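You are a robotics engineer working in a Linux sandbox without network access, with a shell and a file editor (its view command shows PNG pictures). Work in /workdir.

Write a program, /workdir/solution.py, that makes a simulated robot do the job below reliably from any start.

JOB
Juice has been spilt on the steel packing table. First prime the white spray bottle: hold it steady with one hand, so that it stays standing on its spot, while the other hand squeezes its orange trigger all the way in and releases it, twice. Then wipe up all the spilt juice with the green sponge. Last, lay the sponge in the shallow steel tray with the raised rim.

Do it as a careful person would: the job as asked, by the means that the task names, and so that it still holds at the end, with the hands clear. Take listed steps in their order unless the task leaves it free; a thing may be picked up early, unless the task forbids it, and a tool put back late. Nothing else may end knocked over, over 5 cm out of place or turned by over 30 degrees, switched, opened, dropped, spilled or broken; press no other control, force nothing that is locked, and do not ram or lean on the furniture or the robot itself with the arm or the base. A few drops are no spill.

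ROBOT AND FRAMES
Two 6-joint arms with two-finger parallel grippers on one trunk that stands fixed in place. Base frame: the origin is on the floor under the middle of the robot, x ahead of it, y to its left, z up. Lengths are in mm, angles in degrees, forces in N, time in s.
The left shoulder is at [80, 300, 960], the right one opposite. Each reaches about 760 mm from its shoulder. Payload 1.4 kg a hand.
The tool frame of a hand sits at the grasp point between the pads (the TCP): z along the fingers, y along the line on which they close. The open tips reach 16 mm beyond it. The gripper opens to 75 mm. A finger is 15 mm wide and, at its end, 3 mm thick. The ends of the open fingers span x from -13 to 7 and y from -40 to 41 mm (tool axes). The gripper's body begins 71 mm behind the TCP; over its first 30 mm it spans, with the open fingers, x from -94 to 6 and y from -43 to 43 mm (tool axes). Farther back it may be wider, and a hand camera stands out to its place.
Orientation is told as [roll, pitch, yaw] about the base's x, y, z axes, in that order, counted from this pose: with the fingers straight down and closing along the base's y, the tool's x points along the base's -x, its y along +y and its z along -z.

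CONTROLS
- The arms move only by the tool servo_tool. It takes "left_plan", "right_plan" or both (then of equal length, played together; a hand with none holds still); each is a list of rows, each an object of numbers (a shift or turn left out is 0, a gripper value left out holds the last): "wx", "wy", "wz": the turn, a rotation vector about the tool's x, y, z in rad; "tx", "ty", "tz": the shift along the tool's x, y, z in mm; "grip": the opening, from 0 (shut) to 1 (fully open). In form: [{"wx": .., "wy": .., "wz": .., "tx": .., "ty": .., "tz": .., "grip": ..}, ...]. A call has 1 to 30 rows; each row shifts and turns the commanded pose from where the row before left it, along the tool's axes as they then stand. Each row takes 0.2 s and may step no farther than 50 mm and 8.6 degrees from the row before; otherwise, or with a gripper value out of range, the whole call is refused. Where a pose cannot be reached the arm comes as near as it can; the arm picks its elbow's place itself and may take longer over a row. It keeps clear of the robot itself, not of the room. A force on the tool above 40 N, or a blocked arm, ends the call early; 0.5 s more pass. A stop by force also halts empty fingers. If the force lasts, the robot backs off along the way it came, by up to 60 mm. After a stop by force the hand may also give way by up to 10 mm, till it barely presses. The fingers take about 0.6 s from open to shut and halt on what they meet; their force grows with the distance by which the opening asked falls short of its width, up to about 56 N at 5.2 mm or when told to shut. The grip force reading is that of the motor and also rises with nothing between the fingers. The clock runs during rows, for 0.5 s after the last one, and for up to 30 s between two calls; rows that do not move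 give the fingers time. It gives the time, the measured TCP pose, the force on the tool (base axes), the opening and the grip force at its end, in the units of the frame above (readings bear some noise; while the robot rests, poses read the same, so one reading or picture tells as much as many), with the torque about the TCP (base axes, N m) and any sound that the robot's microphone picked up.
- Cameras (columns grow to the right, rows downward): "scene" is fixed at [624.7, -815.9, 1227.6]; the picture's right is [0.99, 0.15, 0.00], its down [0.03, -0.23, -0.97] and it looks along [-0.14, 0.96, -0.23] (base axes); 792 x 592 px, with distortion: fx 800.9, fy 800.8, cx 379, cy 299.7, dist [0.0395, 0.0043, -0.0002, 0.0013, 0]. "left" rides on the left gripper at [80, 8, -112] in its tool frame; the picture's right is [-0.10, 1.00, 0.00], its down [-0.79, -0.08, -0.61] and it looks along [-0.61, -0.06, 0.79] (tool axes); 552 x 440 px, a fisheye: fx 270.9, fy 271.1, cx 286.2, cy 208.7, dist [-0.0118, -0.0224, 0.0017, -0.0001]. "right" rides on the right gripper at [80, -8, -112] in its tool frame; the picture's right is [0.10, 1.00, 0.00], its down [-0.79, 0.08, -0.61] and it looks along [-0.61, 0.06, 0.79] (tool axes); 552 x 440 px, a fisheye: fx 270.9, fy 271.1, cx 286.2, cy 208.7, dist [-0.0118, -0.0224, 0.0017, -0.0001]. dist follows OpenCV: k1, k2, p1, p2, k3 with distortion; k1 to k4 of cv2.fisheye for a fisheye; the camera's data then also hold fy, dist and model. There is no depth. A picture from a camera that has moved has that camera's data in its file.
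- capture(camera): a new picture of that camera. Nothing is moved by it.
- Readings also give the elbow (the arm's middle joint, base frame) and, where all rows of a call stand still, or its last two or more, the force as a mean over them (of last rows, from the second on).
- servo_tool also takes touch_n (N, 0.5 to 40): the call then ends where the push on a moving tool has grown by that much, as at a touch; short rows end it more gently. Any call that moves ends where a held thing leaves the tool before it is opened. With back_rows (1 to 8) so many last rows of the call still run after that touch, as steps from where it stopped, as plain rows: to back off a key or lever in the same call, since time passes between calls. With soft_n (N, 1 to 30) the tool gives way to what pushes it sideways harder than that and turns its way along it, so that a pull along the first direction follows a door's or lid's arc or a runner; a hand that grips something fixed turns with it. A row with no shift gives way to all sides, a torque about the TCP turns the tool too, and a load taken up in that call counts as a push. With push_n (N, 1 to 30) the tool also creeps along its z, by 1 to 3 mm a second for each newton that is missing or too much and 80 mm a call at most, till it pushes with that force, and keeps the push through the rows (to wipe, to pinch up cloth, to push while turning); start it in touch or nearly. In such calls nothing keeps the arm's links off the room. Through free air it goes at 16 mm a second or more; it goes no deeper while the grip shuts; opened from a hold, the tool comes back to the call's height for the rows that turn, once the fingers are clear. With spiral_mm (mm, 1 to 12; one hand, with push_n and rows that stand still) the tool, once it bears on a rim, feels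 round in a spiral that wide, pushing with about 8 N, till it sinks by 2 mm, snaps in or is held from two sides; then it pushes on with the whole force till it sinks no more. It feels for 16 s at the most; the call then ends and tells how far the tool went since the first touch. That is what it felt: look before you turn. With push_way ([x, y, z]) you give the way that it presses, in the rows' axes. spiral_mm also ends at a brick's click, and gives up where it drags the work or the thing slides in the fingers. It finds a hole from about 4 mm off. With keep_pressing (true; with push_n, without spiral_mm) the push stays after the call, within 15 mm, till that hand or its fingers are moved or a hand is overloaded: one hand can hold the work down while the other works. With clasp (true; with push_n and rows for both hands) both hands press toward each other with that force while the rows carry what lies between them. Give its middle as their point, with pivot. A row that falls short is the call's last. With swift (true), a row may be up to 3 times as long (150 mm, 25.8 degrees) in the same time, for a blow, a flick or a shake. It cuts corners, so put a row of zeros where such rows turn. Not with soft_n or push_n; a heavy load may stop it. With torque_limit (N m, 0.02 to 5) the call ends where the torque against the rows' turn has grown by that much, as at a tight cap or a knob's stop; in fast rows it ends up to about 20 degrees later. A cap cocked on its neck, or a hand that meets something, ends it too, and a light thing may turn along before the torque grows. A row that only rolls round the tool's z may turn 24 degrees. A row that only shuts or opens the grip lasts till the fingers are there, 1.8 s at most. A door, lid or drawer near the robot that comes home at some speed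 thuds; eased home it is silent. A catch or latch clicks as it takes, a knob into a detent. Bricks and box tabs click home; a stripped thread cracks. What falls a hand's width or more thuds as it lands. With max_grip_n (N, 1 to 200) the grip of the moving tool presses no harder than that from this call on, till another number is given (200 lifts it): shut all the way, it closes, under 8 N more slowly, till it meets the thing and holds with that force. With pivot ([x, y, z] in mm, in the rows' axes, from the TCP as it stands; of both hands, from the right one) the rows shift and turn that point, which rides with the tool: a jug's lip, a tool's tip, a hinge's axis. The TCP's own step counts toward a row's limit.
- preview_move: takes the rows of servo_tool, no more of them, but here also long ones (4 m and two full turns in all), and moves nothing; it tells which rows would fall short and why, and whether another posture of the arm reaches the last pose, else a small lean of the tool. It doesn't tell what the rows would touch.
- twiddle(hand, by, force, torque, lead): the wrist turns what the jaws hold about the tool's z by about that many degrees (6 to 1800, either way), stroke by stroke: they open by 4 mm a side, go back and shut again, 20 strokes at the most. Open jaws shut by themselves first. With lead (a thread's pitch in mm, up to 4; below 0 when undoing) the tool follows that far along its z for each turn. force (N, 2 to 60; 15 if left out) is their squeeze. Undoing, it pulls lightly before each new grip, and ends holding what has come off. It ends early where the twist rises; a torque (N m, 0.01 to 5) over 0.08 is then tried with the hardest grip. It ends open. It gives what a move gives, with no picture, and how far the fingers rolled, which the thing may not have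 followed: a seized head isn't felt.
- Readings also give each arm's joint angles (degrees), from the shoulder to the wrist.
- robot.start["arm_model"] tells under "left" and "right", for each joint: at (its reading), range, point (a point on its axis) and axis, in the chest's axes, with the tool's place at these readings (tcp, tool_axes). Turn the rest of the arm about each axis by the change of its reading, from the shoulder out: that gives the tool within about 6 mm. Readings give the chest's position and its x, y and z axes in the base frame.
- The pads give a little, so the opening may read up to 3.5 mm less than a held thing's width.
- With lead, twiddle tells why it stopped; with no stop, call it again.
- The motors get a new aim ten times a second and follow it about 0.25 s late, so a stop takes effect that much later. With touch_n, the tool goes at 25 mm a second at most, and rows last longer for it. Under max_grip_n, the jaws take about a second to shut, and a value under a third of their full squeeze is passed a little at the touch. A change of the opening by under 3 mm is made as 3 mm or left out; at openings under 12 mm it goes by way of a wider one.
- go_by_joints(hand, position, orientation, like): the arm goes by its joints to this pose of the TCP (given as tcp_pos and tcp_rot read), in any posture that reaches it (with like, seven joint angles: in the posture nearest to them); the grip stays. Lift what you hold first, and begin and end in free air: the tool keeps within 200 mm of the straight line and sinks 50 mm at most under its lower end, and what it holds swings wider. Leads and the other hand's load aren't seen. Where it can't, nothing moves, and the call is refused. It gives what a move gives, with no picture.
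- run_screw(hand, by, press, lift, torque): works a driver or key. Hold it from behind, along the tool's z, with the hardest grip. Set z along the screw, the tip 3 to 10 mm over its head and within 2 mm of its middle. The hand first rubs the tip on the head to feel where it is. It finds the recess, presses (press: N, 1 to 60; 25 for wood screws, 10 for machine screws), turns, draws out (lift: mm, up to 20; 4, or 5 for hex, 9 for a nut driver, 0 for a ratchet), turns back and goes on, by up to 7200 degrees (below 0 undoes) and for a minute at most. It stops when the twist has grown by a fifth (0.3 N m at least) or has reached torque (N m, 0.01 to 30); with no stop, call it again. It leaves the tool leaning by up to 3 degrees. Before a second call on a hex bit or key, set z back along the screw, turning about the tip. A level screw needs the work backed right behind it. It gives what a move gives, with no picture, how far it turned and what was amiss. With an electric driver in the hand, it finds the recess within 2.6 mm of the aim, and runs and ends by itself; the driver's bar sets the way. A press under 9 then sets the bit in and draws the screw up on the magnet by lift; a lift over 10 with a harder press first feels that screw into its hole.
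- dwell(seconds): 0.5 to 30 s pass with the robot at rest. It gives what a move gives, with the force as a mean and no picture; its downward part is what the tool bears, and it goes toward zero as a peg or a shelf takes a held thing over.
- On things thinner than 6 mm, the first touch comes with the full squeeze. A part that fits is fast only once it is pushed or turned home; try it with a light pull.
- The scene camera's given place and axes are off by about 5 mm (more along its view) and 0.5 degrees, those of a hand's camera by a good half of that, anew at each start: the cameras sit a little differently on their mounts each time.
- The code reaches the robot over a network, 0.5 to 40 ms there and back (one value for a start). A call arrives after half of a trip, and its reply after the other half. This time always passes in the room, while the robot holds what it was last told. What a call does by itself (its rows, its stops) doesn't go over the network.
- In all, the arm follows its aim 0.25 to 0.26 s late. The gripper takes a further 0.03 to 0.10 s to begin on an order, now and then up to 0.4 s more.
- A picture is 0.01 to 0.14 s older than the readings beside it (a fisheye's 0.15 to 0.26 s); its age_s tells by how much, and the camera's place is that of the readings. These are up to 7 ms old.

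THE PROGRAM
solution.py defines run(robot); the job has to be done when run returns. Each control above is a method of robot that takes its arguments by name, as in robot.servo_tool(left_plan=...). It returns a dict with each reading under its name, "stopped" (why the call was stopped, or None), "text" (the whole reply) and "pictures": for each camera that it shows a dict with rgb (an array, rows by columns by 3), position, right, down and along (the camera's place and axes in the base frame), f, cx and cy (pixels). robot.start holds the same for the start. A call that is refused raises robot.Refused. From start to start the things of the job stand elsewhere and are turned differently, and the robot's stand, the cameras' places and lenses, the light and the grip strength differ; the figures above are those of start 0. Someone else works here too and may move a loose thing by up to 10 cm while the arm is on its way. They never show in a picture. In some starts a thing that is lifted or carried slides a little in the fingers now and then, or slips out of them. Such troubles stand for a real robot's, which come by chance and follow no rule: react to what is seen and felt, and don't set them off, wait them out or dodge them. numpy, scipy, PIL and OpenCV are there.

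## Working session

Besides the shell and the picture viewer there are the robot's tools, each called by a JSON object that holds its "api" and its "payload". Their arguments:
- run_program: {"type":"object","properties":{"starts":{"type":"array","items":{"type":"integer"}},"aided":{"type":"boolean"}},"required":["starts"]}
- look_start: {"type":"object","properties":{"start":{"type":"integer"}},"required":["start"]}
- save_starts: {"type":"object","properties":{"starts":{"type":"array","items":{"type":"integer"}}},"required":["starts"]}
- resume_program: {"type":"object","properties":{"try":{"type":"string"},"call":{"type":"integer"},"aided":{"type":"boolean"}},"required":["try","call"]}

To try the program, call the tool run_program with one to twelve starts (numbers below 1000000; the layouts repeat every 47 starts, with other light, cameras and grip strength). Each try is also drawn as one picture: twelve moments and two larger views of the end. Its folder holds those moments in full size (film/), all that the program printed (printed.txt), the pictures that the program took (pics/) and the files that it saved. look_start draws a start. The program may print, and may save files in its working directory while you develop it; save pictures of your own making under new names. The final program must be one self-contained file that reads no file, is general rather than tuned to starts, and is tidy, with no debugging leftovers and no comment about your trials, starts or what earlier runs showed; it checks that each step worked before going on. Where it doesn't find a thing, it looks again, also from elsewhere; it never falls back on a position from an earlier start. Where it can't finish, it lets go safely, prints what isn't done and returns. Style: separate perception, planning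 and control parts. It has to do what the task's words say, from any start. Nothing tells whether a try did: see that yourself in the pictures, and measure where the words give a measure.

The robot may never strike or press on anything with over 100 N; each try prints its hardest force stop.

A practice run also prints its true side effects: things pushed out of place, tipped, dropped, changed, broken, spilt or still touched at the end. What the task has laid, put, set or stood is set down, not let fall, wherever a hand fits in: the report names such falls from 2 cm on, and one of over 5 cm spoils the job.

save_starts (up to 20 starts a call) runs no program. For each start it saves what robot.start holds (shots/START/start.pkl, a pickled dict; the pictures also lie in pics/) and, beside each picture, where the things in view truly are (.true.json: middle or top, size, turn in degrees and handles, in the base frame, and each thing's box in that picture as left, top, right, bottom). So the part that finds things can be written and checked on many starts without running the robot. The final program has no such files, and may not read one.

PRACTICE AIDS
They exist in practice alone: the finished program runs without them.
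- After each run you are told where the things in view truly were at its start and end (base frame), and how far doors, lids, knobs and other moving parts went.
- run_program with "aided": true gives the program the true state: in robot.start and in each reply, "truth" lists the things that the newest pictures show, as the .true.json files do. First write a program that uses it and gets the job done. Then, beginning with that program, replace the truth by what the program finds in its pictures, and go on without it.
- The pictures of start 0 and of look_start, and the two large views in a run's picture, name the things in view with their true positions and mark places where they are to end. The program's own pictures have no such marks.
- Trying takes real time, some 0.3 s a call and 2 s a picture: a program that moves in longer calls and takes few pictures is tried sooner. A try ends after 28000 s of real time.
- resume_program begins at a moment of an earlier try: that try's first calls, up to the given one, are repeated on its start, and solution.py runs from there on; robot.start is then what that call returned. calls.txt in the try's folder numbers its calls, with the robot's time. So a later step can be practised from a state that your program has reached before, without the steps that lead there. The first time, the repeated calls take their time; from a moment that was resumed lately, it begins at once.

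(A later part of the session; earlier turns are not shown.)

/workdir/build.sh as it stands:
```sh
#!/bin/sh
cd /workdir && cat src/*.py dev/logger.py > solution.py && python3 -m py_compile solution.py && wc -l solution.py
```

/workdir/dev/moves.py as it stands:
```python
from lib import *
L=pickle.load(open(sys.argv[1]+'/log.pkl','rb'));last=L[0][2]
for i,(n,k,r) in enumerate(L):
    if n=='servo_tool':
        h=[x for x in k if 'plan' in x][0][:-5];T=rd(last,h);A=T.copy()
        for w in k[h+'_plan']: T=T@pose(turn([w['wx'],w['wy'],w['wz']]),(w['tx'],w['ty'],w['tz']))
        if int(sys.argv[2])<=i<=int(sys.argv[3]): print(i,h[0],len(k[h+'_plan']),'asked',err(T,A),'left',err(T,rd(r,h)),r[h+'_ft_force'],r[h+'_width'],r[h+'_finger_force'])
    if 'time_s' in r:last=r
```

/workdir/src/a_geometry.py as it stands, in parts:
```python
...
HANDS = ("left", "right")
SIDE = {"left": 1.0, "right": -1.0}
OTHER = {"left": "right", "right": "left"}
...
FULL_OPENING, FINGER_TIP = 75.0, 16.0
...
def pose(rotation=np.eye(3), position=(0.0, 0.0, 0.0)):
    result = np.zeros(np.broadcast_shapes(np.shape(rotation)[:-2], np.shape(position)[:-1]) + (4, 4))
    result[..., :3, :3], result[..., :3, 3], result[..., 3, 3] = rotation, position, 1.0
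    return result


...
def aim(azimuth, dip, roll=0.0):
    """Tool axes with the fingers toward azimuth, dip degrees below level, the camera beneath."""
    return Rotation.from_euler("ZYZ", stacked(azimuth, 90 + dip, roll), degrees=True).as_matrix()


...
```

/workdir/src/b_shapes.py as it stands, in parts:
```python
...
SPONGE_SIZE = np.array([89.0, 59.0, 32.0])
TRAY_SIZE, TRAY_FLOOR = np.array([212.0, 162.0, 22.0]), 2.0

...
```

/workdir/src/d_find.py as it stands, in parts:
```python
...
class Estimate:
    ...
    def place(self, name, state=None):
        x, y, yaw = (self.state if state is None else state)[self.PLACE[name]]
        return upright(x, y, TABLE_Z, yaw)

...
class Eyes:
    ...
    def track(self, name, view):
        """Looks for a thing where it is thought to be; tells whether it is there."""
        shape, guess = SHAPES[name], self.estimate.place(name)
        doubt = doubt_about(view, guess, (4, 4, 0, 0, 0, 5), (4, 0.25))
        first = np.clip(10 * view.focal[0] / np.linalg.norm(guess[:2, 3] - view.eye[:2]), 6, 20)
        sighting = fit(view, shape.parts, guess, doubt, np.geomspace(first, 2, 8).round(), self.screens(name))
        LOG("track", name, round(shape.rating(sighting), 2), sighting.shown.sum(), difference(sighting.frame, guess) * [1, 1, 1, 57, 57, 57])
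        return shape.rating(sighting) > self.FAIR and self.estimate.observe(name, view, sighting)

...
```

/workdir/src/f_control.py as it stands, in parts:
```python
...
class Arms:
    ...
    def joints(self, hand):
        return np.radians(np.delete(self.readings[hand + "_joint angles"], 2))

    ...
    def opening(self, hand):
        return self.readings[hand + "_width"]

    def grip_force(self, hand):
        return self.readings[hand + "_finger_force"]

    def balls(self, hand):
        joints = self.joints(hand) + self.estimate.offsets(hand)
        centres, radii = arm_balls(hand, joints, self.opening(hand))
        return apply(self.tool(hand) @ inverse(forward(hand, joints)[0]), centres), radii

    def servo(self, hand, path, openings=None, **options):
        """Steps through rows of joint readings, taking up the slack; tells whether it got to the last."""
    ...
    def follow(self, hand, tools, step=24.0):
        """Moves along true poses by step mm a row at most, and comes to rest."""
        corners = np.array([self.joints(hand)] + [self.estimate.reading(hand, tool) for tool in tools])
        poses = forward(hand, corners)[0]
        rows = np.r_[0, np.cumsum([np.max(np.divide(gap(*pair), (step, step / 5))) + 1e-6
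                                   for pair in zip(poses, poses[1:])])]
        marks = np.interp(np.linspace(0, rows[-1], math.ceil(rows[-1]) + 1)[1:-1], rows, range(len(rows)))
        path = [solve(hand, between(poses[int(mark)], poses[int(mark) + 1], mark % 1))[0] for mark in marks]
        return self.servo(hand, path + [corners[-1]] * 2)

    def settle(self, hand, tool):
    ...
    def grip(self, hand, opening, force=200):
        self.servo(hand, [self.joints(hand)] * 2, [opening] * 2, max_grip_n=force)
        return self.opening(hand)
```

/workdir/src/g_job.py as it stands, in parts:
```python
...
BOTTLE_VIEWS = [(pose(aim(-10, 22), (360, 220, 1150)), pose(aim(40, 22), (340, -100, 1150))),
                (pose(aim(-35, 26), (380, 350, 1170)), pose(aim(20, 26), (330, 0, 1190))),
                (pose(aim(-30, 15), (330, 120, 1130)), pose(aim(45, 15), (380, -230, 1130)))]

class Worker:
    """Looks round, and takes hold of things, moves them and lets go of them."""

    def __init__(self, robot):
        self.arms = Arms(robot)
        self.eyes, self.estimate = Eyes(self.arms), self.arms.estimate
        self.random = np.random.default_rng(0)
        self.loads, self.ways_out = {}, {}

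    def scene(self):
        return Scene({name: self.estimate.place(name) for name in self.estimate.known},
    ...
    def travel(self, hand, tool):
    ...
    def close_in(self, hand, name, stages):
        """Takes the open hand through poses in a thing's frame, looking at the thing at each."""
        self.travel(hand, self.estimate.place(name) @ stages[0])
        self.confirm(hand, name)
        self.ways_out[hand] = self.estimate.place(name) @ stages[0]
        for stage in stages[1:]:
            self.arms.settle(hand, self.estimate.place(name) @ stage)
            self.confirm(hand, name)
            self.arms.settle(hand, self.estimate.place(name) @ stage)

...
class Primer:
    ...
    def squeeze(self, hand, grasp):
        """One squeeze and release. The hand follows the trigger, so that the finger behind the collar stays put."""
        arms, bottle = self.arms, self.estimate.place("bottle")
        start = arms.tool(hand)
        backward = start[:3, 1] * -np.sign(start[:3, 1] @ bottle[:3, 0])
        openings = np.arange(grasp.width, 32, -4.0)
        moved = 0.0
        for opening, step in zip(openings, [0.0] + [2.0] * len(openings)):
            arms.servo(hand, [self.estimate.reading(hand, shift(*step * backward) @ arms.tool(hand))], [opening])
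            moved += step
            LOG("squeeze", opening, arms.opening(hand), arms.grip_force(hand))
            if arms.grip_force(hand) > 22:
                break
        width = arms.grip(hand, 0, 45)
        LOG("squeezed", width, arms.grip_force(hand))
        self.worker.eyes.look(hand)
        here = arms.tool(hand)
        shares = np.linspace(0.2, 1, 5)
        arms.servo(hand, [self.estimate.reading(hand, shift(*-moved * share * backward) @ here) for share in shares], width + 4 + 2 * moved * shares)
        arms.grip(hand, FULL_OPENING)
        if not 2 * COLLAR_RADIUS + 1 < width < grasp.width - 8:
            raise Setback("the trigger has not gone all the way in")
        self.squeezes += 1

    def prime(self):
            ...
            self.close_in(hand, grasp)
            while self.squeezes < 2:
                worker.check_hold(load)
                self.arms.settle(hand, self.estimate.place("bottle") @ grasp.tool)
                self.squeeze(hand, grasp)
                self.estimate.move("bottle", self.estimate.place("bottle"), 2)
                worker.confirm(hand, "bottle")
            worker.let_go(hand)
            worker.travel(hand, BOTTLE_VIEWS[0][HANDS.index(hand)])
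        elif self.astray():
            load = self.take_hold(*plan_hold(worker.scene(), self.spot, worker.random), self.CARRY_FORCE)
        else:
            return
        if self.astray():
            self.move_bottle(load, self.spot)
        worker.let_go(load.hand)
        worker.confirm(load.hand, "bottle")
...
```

```bash
cd /workdir && cut -c1-150 runs/010_start29/log.txt
```

```text
6 9s find sealer [0.66, 0.56]
6 9s find sponge [1.0, 1.0]
6 9s tray 0.5411691 [ 558. -254.] 177.0
6 9s spill 1370 [ 484. -108.  900.] [584. -42. 900.]
10 22s track sealer 0.68 276 [-0.5  6.6  4.8 -0.1 -0.1 -1.7]
10 22s track sealer 0.54 283 [-3.3  0.2 -2.8 -0.1  0.1  0.8]
10 22s find bottle [0.91, 0.82]
10 22s plan 0.2 left [-23.1   0.4 122.8] [ 4.9  0.9 -2.1 -0.2  2.8] [0. 0. 0. 0. 0. 0.]
12 36s track bottle 0.48 174 [-6.5  0.4  0.2 -0.  -0.  -1.2]
16 41s track bottle 0.46 146 [-3.9 -1.6 -2.4  0.   0.  -1.9]
22 46s track bottle 0.22 129 [-3.4  4.2 -4.7  0.   0.1 -1.8]
22 46s find bottle [0.27]
22 46s SETBACK priming the bottle the bottle is not where it was
26 53s track sealer 0.87 216 [ 0.5  2.3  5.8 -0.2 -0.1 -1.3]
26 53s track sealer 0.73 210 [-0.6 -1.9 -0.3 -0.1  0.   1. ]
26 53s find bottle [0.92, 0.82]
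26 53s plan 0.19 left [-25.3   0.2 128. ] [ 0.8  0.2 -1.1  0.1  3.9] [0. 0. 0. 0. 0. 0.]
28 65s track bottle 0.52 171 [-3.9  0.4 -1.2  0.1 -0.1 -1.5]
31 68s track bottle 0.5 156 [-7.4  4.5 -4.5 -0.   0.1 -4.5]
37 74s track bottle 0.47 133 [-0.1 -1.1 -0.7 -0.1  0.1 -1. ]
39 75s track bottle 0.27 126 [-0.5 -0.8 -1.7 -0.1  0.1 -0.1]
39 75s find bottle [0.27]
39 75s SETBACK priming the bottle the bottle is not where it was
43 83s track sealer 0.88 214 [ 0.7  2.4  4.5 -0.1 -0.1 -1. ]
43 83s track sealer 0.74 209 [-0.8 -2.2 -0.2 -0.1  0.   1.1]
43 83s find bottle [0.89, 0.83]
43 83s plan 0.19 left [-26.4   0.2 119.9] [ 8.   0.6 -2.2 -0.7  4.4] [0. 0. 0. 0. 0. 0.]
45 96s track bottle 0.51 170 [-2.8  1.7 -1.1 -0.   0.  -0.9]
48 100s track bottle 0.49 146 [-2.9 -1.6  0.2 -0.   0.  -0.7]
52 103s track bottle 0.11 132 [-1.  -1.  -0.8 -0.1  0.1 -1. ]
52 103s find bottle [0.18]
52 103s SETBACK priming the bottle the bottle is not where it was
56 112s track sealer 0.88 212 [ 1.3  1.3  3.3 -0.3 -0.  -0.8]
56 112s track sealer 0.74 210 [-1.  -2.1 -0.  -0.1  0.   1. ]
56 112s find bottle [0.91, 0.83]
56 112s plan 0.18 left [-26.3  -0.2 120.1] [ 5.1  0.7 -2.1 -0.3  3.5] [0. 0. 0. 0. 0. 0.]
58 128s track bottle 0.48 173 [-2.4  1.9 -0.2  0.1 -0.1 -0.3]
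61 131s track bottle 0.48 146 [-4.8  0.5 -1.6 -0.   0.1 -2.1]
66 136s track bottle 0.23 132 [-0.1 -2.1  0.5 -0.1  0.1 -0.2]
66 136s find bottle [0.27]
66 136s SETBACK priming the bottle the bottle is not where it was
```

```bash
cd /workdir && sed -i 's/return shape.rating(sighting) > self.FAIR and/return sighting.share(least=50) > self.FAIR and/; s/LOG("track", name, round(shape.rating(sighting), 2)/LOG("track", name, round(sighting.share(least=50), 2)/' src/d_find.py && ./build.sh
```

```text
1752 solution.py
```

{"api": "run_program", "payload": {"starts": [29], "aided": true}}

```text
start 29: the program ran to its end; ended at 156 s after 89 calls; force stops 0; side effects: none; picture: runs/011_start29/film.png
truly, at the start (base frame, mm): spray bottle middle [642.0, 26.0, 1035.0], turned 128.0 degrees; third spray bottle trigger middle [664.0, -3.0, 1125.0], turned to -0.0 degrees (shut 0.0, open 20.0); sponge middle [430.0, 80.0, 915.0]; shallow steel tray middle [575.0, -255.0, 911.0], turned 175.0 degrees; label scale print button middle [566.0, -538.0, 919.0], slid to -0.0 (shut 0.0, open 3.0); label scale tare button middle [566.0, -572.0, 919.0], slid to -0.0 (shut 0.0, open 3.0); label scale middle [676.0, -480.0, 909.0], turned -90.0 degrees; label scale pan middle [700.0, -480.0, 929.0], slid to 0.2 (shut 0.0, open 9.0)
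truly, at the end (base frame, mm): spray bottle middle [641.0, 25.0, 1035.0], turned 128.0 degrees; third spray bottle trigger middle [663.0, -3.0, 1125.0], turned to -0.0 degrees (shut 0.0, open 20.0); sponge middle [430.0, 80.0, 915.0]; shallow steel tray middle [575.0, -255.0, 911.0], turned 175.0 degrees; bag sealer bar middle [713.0, -27.0, 1019.0], turned to 22.0 degrees (shut 0.0, open 22.0)
truly, parts that move: third spray bottle trigger turns from 0 (shut) to 20 (open) degrees: -0 at the start, -0 to 20 on the way, -0 at the end; label scale print button slides from 0 (shut) to 3 (open) mm: -0 at the start, -0 to -0 on the way, -0 at the end; label scale tare button slides from 0 (shut) to 3 (open) mm: -0 at the start, -0 to -0 on the way, -0 at the end; label scale pan slides from 0 (shut) to 9 (open) mm: 0.2 at the start, 0.2 to 0.2 on the way, 0.2 at the end; bag sealer bar turns from 0 (shut) to 22 (open) degrees: 22 at the start, 22 to 22 on the way, 22 at the end; stopcock turns from 90 (shut) to 0 (open) degrees: 0 at the start, 0 to 0 on the way, 0 at the end
wiping up the juice: the right hand has no clear way
wiping up the juice: the right hand has no clear way
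wiping up the juice: the right hand has no clear way
wiping up the juice: the right hand has no clear way
Not done: wiping up the juice, laying the sponge in the tray
cpu 81.4 calls 90
```

```bash
cd /workdir && cut -c1-150 runs/011_start29/log.txt | tail -n +8
```

```text
10 24s plan 0.18 left [-26.4  -0.  119.9] [ 2.7  0.7 -2.1  0.   3.2] [0. 0. 0. 0. 0. 0.]
12 42s track bottle 0.62 174 [-5.8  0.9 -0.1  0.  -0.1 -1.2]
15 45s track bottle 0.53 149 [-7.9  1.8 -4.9 -0.   0.2 -3.7]
19 48s track bottle 0.66 133 [-1.1 -0.5 -0.2 -0.1  0.1 -0.9]
23 52s track bottle 0.67 122 [-0.1  1.  -0.9 -0.1  0.1  0.1]
28 56s track bottle 0.72 115 [-1.1 -0.9  0.  -0.1  0.1  0.8]
32 62s hold 49.58 51.8 16.1
34 64s track bottle 0.62 284 [ 2.3 -1.4  5.2 -0.1 -0.3 -0.1]
35 64s track bottle 0.64 281 [ 0.6 -0.3  0.6 -0.1 -0.2  0.2]
38 69s track bottle 0.62 302 [-0.8  3.3  1.  -0.1 -0.1  0.7]
44 74s track bottle 0.63 322 [ 0.2  0.1  0.3 -0.  -0.   0. ]
49 79s track bottle 0.58 283 [-0.   0.1  1.5  0.   0.1 -0.4]
52 81s track bottle 0.52 244 [1.1 0.7 0.8 0.1 0.1 0.8]
54 84s squeeze 63.98 64.2 0.4
55 85s servo stop right stopped in row 1 (right hand): the held thing left the tool; the commanded pose is now the measured one []
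55 85s squeeze 59.98 59.5 8.0
56 86s servo stop right stopped in row 1 (right hand): the held thing left the tool; the commanded pose is now the measured one []
56 86s squeeze 55.98 55.4 9.9
57 87s squeeze 51.98 52.0 56.6
58 88s squeezed 51.8 56.1
62 91s track bottle 0.53 247 [ 0.7 -1.4  1.6  0.1  0.1 -1.2]
66 95s squeeze 63.98 64.0 0.0
67 97s servo stop right stopped in row 1 (right hand): the held thing left the tool; the commanded pose is now the measured one []
67 97s squeeze 59.98 59.5 8.0
68 98s servo stop right stopped in row 1 (right hand): the held thing left the tool; the commanded pose is now the measured one []
68 98s squeeze 55.98 55.4 10.4
69 99s servo stop right stopped in row 1 (right hand): the held thing left the tool; the commanded pose is now the measured one []
69 99s squeeze 51.98 52.0 56.0
70 100s squeezed 52.0 55.8
74 104s track bottle 0.52 248 [-0.8  0.4  0.   0.1  0.   0.4]
79 113s track bottle 0.59 171 [-1.   1.9  0.2  0.1 -0.1 -0.5]
83 120s track sealer 0.7 161 [ 0.8  1.2 -0.4  0.   0.  -0.9]
83 120s track sealer 0.66 169 [-1.5 -5.1  0.4 -0.1  0.   1. ]
83 120s find sponge [1.0, 0.97]
83 120s tray 0.5628913 [ 570. -262.] 171.0
83 120s inspect [1441, 1363] [1.0, 1.0] 2804
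83 120s sponge grasp right [ 0.5  0.  -0.8 -3.   0.  24.1]
83 120s SETBACK wiping up the juice the right hand has no clear way
85 120s track sealer 0.73 162 [ 0.8 -0.1 -0.1  0.  -0.  -0.8]
85 120s track sealer 0.69 166 [-1.9 -0.8  0.8 -0.   0.   1. ]
85 120s find sponge [0.98, 0.97]
85 120s tray 0.56038165 [ 570. -262.] 171.0
85 120s inspect [1459, 1371] [1.0, 1.0] 2830
85 120s sponge grasp right [ 0.5  0.  -0.8 -3.   0.  24.1]
85 120s SETBACK wiping up the juice the right hand has no clear way
87 120s track sealer 0.71 162 [ 0.7 -0.  -0.1  0.  -0.  -0.7]
87 120s track sealer 0.69 167 [-2.  -0.7  0.8 -0.   0.   0.9]
87 120s find sponge [0.98, 0.97]
87 120s tray 0.5641923 [ 572. -260.] 171.0
87 120s inspect [1440, 1363] [1.0, 1.0] 2803
87 120s sponge grasp right [ 0.5  0.  -0.8 -3.   0.  24.1]
87 120s SETBACK wiping up the juice the right hand has no clear way
89 120s track sealer 0.74 161 [ 0.8 -0.1 -0.1  0.  -0.  -0.8]
89 120s track sealer 0.69 167 [-2.  -0.4  0.8 -0.   0.   0.8]
89 120s find sponge [0.98, 0.97]
89 120s tray 0.5526428 [ 570. -262.] 171.0
89 120s inspect [1457, 1356] [1.0, 1.0] 2813
89 120s sponge grasp right [ 0.5  0.  -0.8 -3.   0.  24.1]
89 120s SETBACK wiping up the juice the right hand has no clear way
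```

```bash
cd /workdir && python3 - <<'EOF'
p='src/g_job.py';s=open(p).read()
s=s.replace('''

class Worker:''','''PARKED = {hand: pose(aim(0, 58), (330, SIDE[hand] * 340, 1150)) for hand in HANDS}


class Worker:''',1)
s=s.replace('''        self.travel(hand, self.estimate.place(name) @ stages[0])
''','''        if OTHER[hand] not in self.loads:
            self.travel(OTHER[hand], PARKED[OTHER[hand]])
        self.travel(hand, self.estimate.place(name) @ stages[0])
''')
s=s.replace("worker.travel(hand, BOTTLE_VIEWS[0][HANDS.index(hand)])","worker.travel(hand, PARKED[hand])")
open(p,'w').write(s)
EOF
./build.sh
```

```text
1755 solution.py
```

{"api": "run_program", "payload": {"starts": [29,0,10], "aided": true}}

```text
start 29: the program ran to its end; ended at 271 s after 169 calls; force stops 0; side effects: none; picture: runs/012_start29/film.png
truly, at the start (base frame, mm): spray bottle middle [642.0, 26.0, 1035.0], turned 128.0 degrees; third spray bottle trigger middle [664.0, -3.0, 1125.0], turned to -0.0 degrees (shut 0.0, open 20.0); sponge middle [430.0, 80.0, 915.0]; shallow steel tray middle [575.0, -255.0, 911.0], turned 175.0 degrees; label scale print button middle [566.0, -538.0, 919.0], slid to -0.0 (shut 0.0, open 3.0); label scale tare button middle [566.0, -572.0, 919.0], slid to -0.0 (shut 0.0, open 3.0); label scale middle [676.0, -480.0, 909.0], turned -90.0 degrees; label scale pan middle [700.0, -480.0, 929.0], slid to 0.2 (shut 0.0, open 9.0)
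truly, at the end (base frame, mm): spray bottle middle [640.0, 26.0, 1035.0], turned 128.0 degrees; third spray bottle trigger middle [663.0, -3.0, 1125.0], turned to -0.0 degrees (shut 0.0, open 20.0); sponge middle [576.0, -254.0, 919.0]; shallow steel tray middle [575.0, -255.0, 911.0], turned 175.0 degrees; bag sealer bar middle [713.0, -27.0, 1019.0], turned to 22.0 degrees (shut 0.0, open 22.0)
truly, parts that move: third spray bottle trigger turns from 0 (shut) to 20 (open) degrees: -0 at the start, -0 to 20 on the way, -0 at the end; label scale print button slides from 0 (shut) to 3 (open) mm: -0 at the start, -0 to -0 on the way, -0 at the end; label scale tare button slides from 0 (shut) to 3 (open) mm: -0 at the start, -0 to -0 on the way, -0 at the end; label scale pan slides from 0 (shut) to 9 (open) mm: 0.2 at the start, 0.2 to 0.2 on the way, 0.2 at the end; bag sealer bar turns from 0 (shut) to 22 (open) degrees: 22 at the start, 22 to 22 on the way, 22 at the end; stopcock turns from 90 (shut) to 0 (open) degrees: 0 at the start, 0 to 0 on the way, 0 at the end
Done.
cpu 67.1 calls 170

start 0: the program ran to its end; ended at 305 s after 184 calls; force stops 0; side effects: none; picture: runs/012_start0/film.png
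truly, at the start (base frame, mm): spray bottle middle [696.0, 127.0, 1035.0], turned -60.0 degrees; third spray bottle trigger middle [678.0, 159.0, 1125.0], turned to -0.0 degrees (shut 0.0, open 20.0); sponge middle [480.0, 180.0, 915.0]; shallow steel tray middle [595.0, -175.0, 911.0], turned 1.0 degrees; label scale print button middle [605.0, -438.0, 919.0], slid to -0.0 (shut 0.0, open 3.0); label scale tare button middle [605.0, -472.0, 919.0], slid to -0.0 (shut 0.0, open 3.0); label scale middle [715.0, -380.0, 909.0], turned -90.0 degrees; rye loaf middle [548.0, -650.0, 937.0], turned 20.0 degrees; label scale pan middle [739.0, -380.0, 929.0], slid to 0.2 (shut 0.0, open 9.0)
truly, at the end (base frame, mm): spray bottle middle [696.0, 129.0, 1035.0], turned -61.0 degrees; third spray bottle trigger middle [678.0, 161.0, 1125.0], turned to -0.0 degrees (shut 0.0, open 20.0); sponge middle [603.0, -171.0, 919.0]; shallow steel tray middle [595.0, -175.0, 911.0], turned 1.0 degrees; label scale print button middle [605.0, -438.0, 919.0], slid to -0.0 (shut 0.0, open 3.0); label scale tare button middle [605.0, -472.0, 919.0], slid to -0.0 (shut 0.0, open 3.0); bag sealer bar middle [763.0, 73.0, 1019.0], turned to 22.0 degrees (shut 0.0, open 22.0); label scale middle [715.0, -380.0, 909.0], turned -90.0 degrees
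truly, parts that move: third spray bottle trigger turns from 0 (shut) to 20 (open) degrees: -0 at the start, -0 to 20 on the way, -0 at the end; label scale print button slides from 0 (shut) to 3 (open) mm: -0 at the start, -0 to -0 on the way, -0 at the end; label scale tare button slides from 0 (shut) to 3 (open) mm: -0 at the start, -0 to -0 on the way, -0 at the end; label scale pan slides from 0 (shut) to 9 (open) mm: 0.2 at the start, 0.2 to 0.2 on the way, 0.2 at the end; bag sealer bar turns from 0 (shut) to 22 (open) degrees: 22 at the start, 22 to 22 on the way, 22 at the end; stopcock turns from 90 (shut) to 0 (open) degrees: 0 at the start, 0 to 0 on the way, 0 at the end
wiping up the juice: the left hand did not get to where it was sent
Done.
cpu 74.7 calls 185

start 10: the program ran to its end; ended at 248 s after 144 calls; force stops 0; side effects: none; picture: runs/012_start10/film.png
truly, at the start (base frame, mm): spray bottle middle [627.0, 173.0, 1035.0], turned -145.0 degrees; third spray bottle trigger middle [657.0, 194.0, 1125.0], turned to -0.0 degrees (shut 0.0, open 20.0); sponge middle [430.0, 180.0, 915.0]; shallow steel tray middle [515.0, -171.0, 911.0], turned -179.0 degrees; label scale print button middle [490.0, -438.0, 919.0], slid to -0.0 (shut 0.0, open 3.0); label scale tare button middle [490.0, -472.0, 919.0], slid to -0.0 (shut 0.0, open 3.0); label scale middle [600.0, -380.0, 909.0], turned -90.0 degrees; label scale pan middle [624.0, -380.0, 929.0], slid to 0.2 (shut 0.0, open 9.0); rye loaf middle [433.0, -650.0, 937.0], turned 20.0 degrees
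truly, at the end (base frame, mm): spray bottle middle [626.0, 174.0, 1035.0], turned -144.0 degrees; third spray bottle trigger middle [656.0, 196.0, 1125.0], turned to -0.0 degrees (shut 0.0, open 20.0); sponge middle [520.0, -172.0, 919.0]; shallow steel tray middle [515.0, -171.0, 911.0], turned -179.0 degrees; label scale print button middle [490.0, -438.0, 919.0], slid to -0.0 (shut 0.0, open 3.0); label scale tare button middle [490.0, -472.0, 919.0], slid to -0.0 (shut 0.0, open 3.0); label scale middle [600.0, -380.0, 909.0], turned -90.0 degrees; bag sealer bar middle [713.0, 73.0, 1019.0], turned to 22.0 degrees (shut 0.0, open 22.0); label scale pan middle [624.0, -380.0, 929.0], slid to 0.2 (shut 0.0, open 9.0)
truly, parts that move: third spray bottle trigger turns from 0 (shut) to 20 (open) degrees: -0 at the start, -0 to 20 on the way, -0 at the end; label scale print button slides from 0 (shut) to 3 (open) mm: -0 at the start, -0 to -0 on the way, -0 at the end; label scale tare button slides from 0 (shut) to 3 (open) mm: -0 at the start, -0 to -0 on the way, -0 at the end; label scale pan slides from 0 (shut) to 9 (open) mm: 0.2 at the start, 0.2 to 0.2 on the way, 0.2 at the end; bag sealer bar turns from 0 (shut) to 22 (open) degrees: 22 at the start, 22 to 22 on the way, 22 at the end; stopcock turns from 90 (shut) to 0 (open) degrees: 0 at the start, 0 to 0 on the way, 0 at the end
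Done.
cpu 65.5 calls 145
```

```bash
cd /workdir && for s in 29 0 10; do grep -v "track\|squeeze \|servo stop\|find" runs/012_start$s/log.txt | cut -c1-130; echo; done
```

```text
6 9s tray 0.5715914 [ 574. -256.] 174.0
6 9s spill 1362 [ 484. -108.  900.] [582. -42. 900.]
10 23s plan 0.32 left [-27.1   0.3 118.3] [ 7.   0.5 -2.6 -1.9  2.4] [0. 0. 0. 0. 0. 0.]
35 66s hold 49.56 53.1 10.1
64 97s squeezed 52.8 44.2
76 110s squeezed 52.6 44.7
89 129s tray 0.5679038 [ 574. -258.] 171.0
89 129s inspect [1435, 1371] [1.0, 1.0] 2806
89 129s sponge grasp right [ 0.5  0.  -0.8 -3.   0.  24.1]
106 160s sponge held 34.2 8.1
115 174s pressed -2.75 [-0.3, 0.0, 4.3] 29
118 192s wiped [ 3.4  8.3 -2.3] [-2.0, 0.2, -0.2] 8.0
134 213s tray 0.5747498 [ 576. -256.] 174.0
134 213s inspect [0, 0] [1.0, 1.0] 0
136 213s tray 0.58629507 [ 576. -256.] 174.0
136 213s inspect [0, 0] [1.0, 1.0] 0
136 213s sponge grasp right [ 0.5  0.  -0.8 -3.   0.  24.1]
155 249s sponge held 33.4 8.6
169 270s tray 0.5833749 [ 574. -262.] 171.0
169 270s inspect [0, 0] [1.0, 1.0] 0

6 9s tray 0.59122247 [ 592. -174.] 0.0
6 9s spill 1369 [532.  -6. 900.] [632.  60. 900.]
10 22s plan 3.36 left [ 39.5  -0.  254.1] [-6.1  0.2 -8.1  1.5  2.2] [0. 0. 0. 0. 0. 0.]
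34 64s hold 24.8 24.4 13.4
60 93s squeezed 49.3 54.0
76 111s squeezed 48.4 52.1
90 136s tray 0.55188274 [ 590. -176.] 0.0
90 136s inspect [1475, 1278] [1.0, 1.0] 2753
90 136s sponge grasp left [ 0.7  0.  -0.7 -3.   0.  22.8]
101 158s sponge held 33.1 8.0
102 160s SETBACK wiping up the juice the left hand did not get to where it was sent
110 171s tray 0.5658454 [ 590. -176.] 0.0
110 171s inspect [1476, 1267] [1.0, 1.0] 2743
110 171s sponge grasp left [ 0.7  0.  -0.7 -3.   0.  22.8]
123 195s sponge held 32.5 8.5
130 207s pressed -1.05 [-1.1, 0.8, 4.0] 32
133 227s wiped [ 6.4  3.9 -0.9] [-3.4, 4.3, 0.4] 8.0
150 249s tray 0.5826633 [ 590. -178.] 0.0
150 249s inspect [0, 0] [0.91, 1.0] 0
152 249s tray 0.56855154 [ 590. -178.] 0.0
152 249s inspect [0, 0] [0.92, 1.0] 0
152 249s sponge grasp right [ 0.6  0.  -0.8 -3.   0.  23.5]
172 285s sponge held 33.9 6.7
184 304s tray 0.56798404 [ 588. -178.] 0.0
184 304s inspect [0, 0] [1.0, 1.0] 0

6 9s tray 0.6104901 [ 520. -168.] 3.0
6 9s spill 1382 [486.  -4. 900.] [584.  62. 900.]
10 22s plan 0.14 right [-22.6  -0.2 123.9] [-2.3 -0.8 -1.3 -0.4  3.7] [0. 0. 0. 0. 0. 0.]
37 65s hold 48.21 51.2 14.4
59 90s squeezed 51.8 49.7
69 100s squeezed 51.5 41.4
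82 120s tray 0.56029505 [ 520. -168.] 3.0
82 120s inspect [1483, 1368] [1.0, 1.0] 2851
82 120s sponge grasp left [ 0.5  0.  -0.8 -3.   0.  24.1]
91 142s sponge held 34.1 8.1
97 155s pressed -1.45 [-1.3, 0.4, 6.1] 27
100 173s wiped [12.1  0.1 -0. ] [2.3, 0.3, 2.2] 8.3
114 195s tray 0.5259281 [ 520. -170.] 3.0
114 195s inspect [0, 0] [1.0, 1.0] 0
116 195s tray 0.5060281 [ 518. -170.] 0.0
116 195s inspect [0, 0] [1.0, 1.0] 0
116 195s sponge grasp right [ 0.7  0.  -0.7 -3.   0.  22.8]
132 228s sponge held 32.3 9.1
144 248s tray 0.54674613 [ 520. -170.] 0.0
144 248s inspect [0, 0] [1.0, 1.0] 0
```

View /workdir/runs/012_start0/film.png

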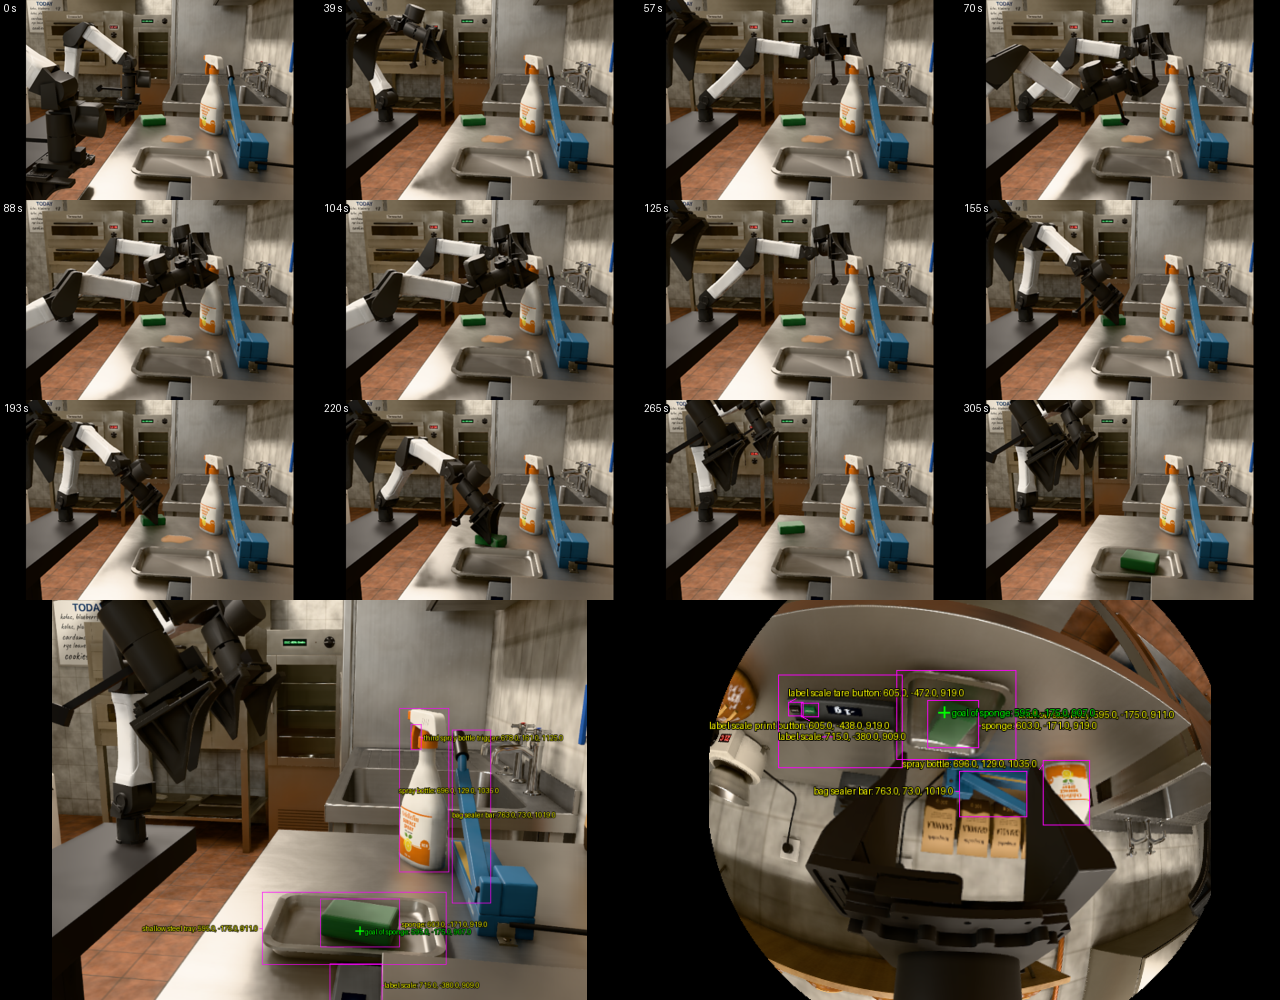

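```bash
cd /workdir && grep -n "^10[0-9] " runs/012_start0/log.txt | cut -c1-200; cd dev; python3 moves.py ../runs/012_start0 92 106
```

```text
52:101 158s sponge held 33.1 8.0
53:102 160s servo stop left stopped in row 3 (left hand): the held thing left the tool; the commanded pose is now the measured one []
54:102 160s SETBACK wiping up the juice the left hand did not get to where it was sent
92 l 11 asked [ 104.2   27.2 -127.1   -2.6  -11.2   45.2] left [  2.6   1.4 -11.3  -0.3   0.5   0.9] [-0.1, -1.2, 1.4] 74.8 0.0
94 l 6 asked [  2.3   1.1 -47.9   0.2   0.4   0.7] left [-0.5 -1.2  0.3  0.2  0.1 -0.1] [-0.8, -0.4, 1.3] 74.8 0.0
95 l 2 asked [ 0.2 -2.9 -0.3 -0.7  0.1 -0.6] left [-0.5 -1.7  0.9 -0.3 -0.1 -0.5] [0.1, 0.1, 0.4] 74.8 0.0
97 l 5 asked [ -0.1   0.1 -36.7   0.8   0.1  -0.1] left [-0.9  1.6 -0.2  0.5  0.2 -0.1] [-0.3, 0.7, 2.1] 74.8 0.1
99 l 2 asked [-1.5 -1.6  6.6 -0.3 -0.2 -0.5] left [-0.4 -1.7  7.8 -0.3 -0.5 -0.2] [3.4, -1.5, 0.2] 74.8 0.1
100 l 2 asked [ 3.8 -0.2  2.6 -0.1 -1.2  0.3] left [ 2.8 -0.5  2.  -0.2 -0.8  0.2] [1.0, 0.2, -1.3] 74.8 0.1
101 l 2 asked [0. 0. 0. 0. 0. 0.] left [-2.7  0.  -2.2  0.   0.8 -0.1] [0.2, -0.9, 0.6] 33.1 8.0
102 l 5 asked [-2.6 -1.9 36.6 -0.4  0.5 -0.3] left [ 0.7 -2.1 17.7 -0.8 -0.3 -0.1] [-0.4, 0.4, 0.4] 33.1 7.5
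103 r 2 asked [ 0.2 -0.  -0.3  0.   0.1 -0. ] left [ 0.2 -0.2 -0.3  0.   0.1 -0. ] [-0.8, 0.3, 0.3] 72.8 0.0
104 l 5 asked [ -0.9   0.4 -24.4   0.2   0.5   0. ] left [-0.6  0.5 -7.4  0.3  0.7 -0.1] [-0.6, 0.1, 1.9] 33.1 7.7
105 l 2 asked [ 0. -0.  0. -0. -0. -0.] left [ 0.5  0.2  0.8 -0.  -0.1  0. ] [-0.5, 0.5, 1.2] 75.1 0.0
106 l 7 asked [-0.3 -1.2 78.9 -1.1 -0.8  0. ] left [-0.7 -1.  13.7 -0.9 -1.3 -0.1] [0.5, -0.4, -3.1] 75.1 0.1
```

```bash
cd /workdir && python3 - <<'EOF'
p='src/f_control.py';s=open(p).read()
s=s.replace('''        return self.servo(hand, path + [corners[-1]] * 2)
''','''        path += [corners[-1]] * 2
        for _ in range(6):
            if self.servo(hand, path):
                return True
            if "left the tool" not in self.readings["text"] or not self.holds(hand):
                break
            path = path[np.abs(path - self.joints(hand)).sum(1).argmin():]
        return False
''')
s=s.replace('''    def balls(self, hand):''','''    def holds(self, hand):
        return self.grip_force(hand) > 2.5 and self.opening(hand) > 12

    def balls(self, hand):''')
open(p,'w').write(s)
p='src/g_job.py';s=open(p).read()
s=s.replace("width + 4 + 2 * moved * shares)\n        arms.grip(hand, FULL_OPENING)\n","width + (FULL_OPENING - width) * shares)\n")
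open(p,'w').write(s)
p='src/b_shapes.py';s=open(p).read()
s=s.replace("22.0]), 2.0","22.0]), 4.0");open(p,'w').write(s)
EOF
./build.sh
```

```text
1764 solution.py
```

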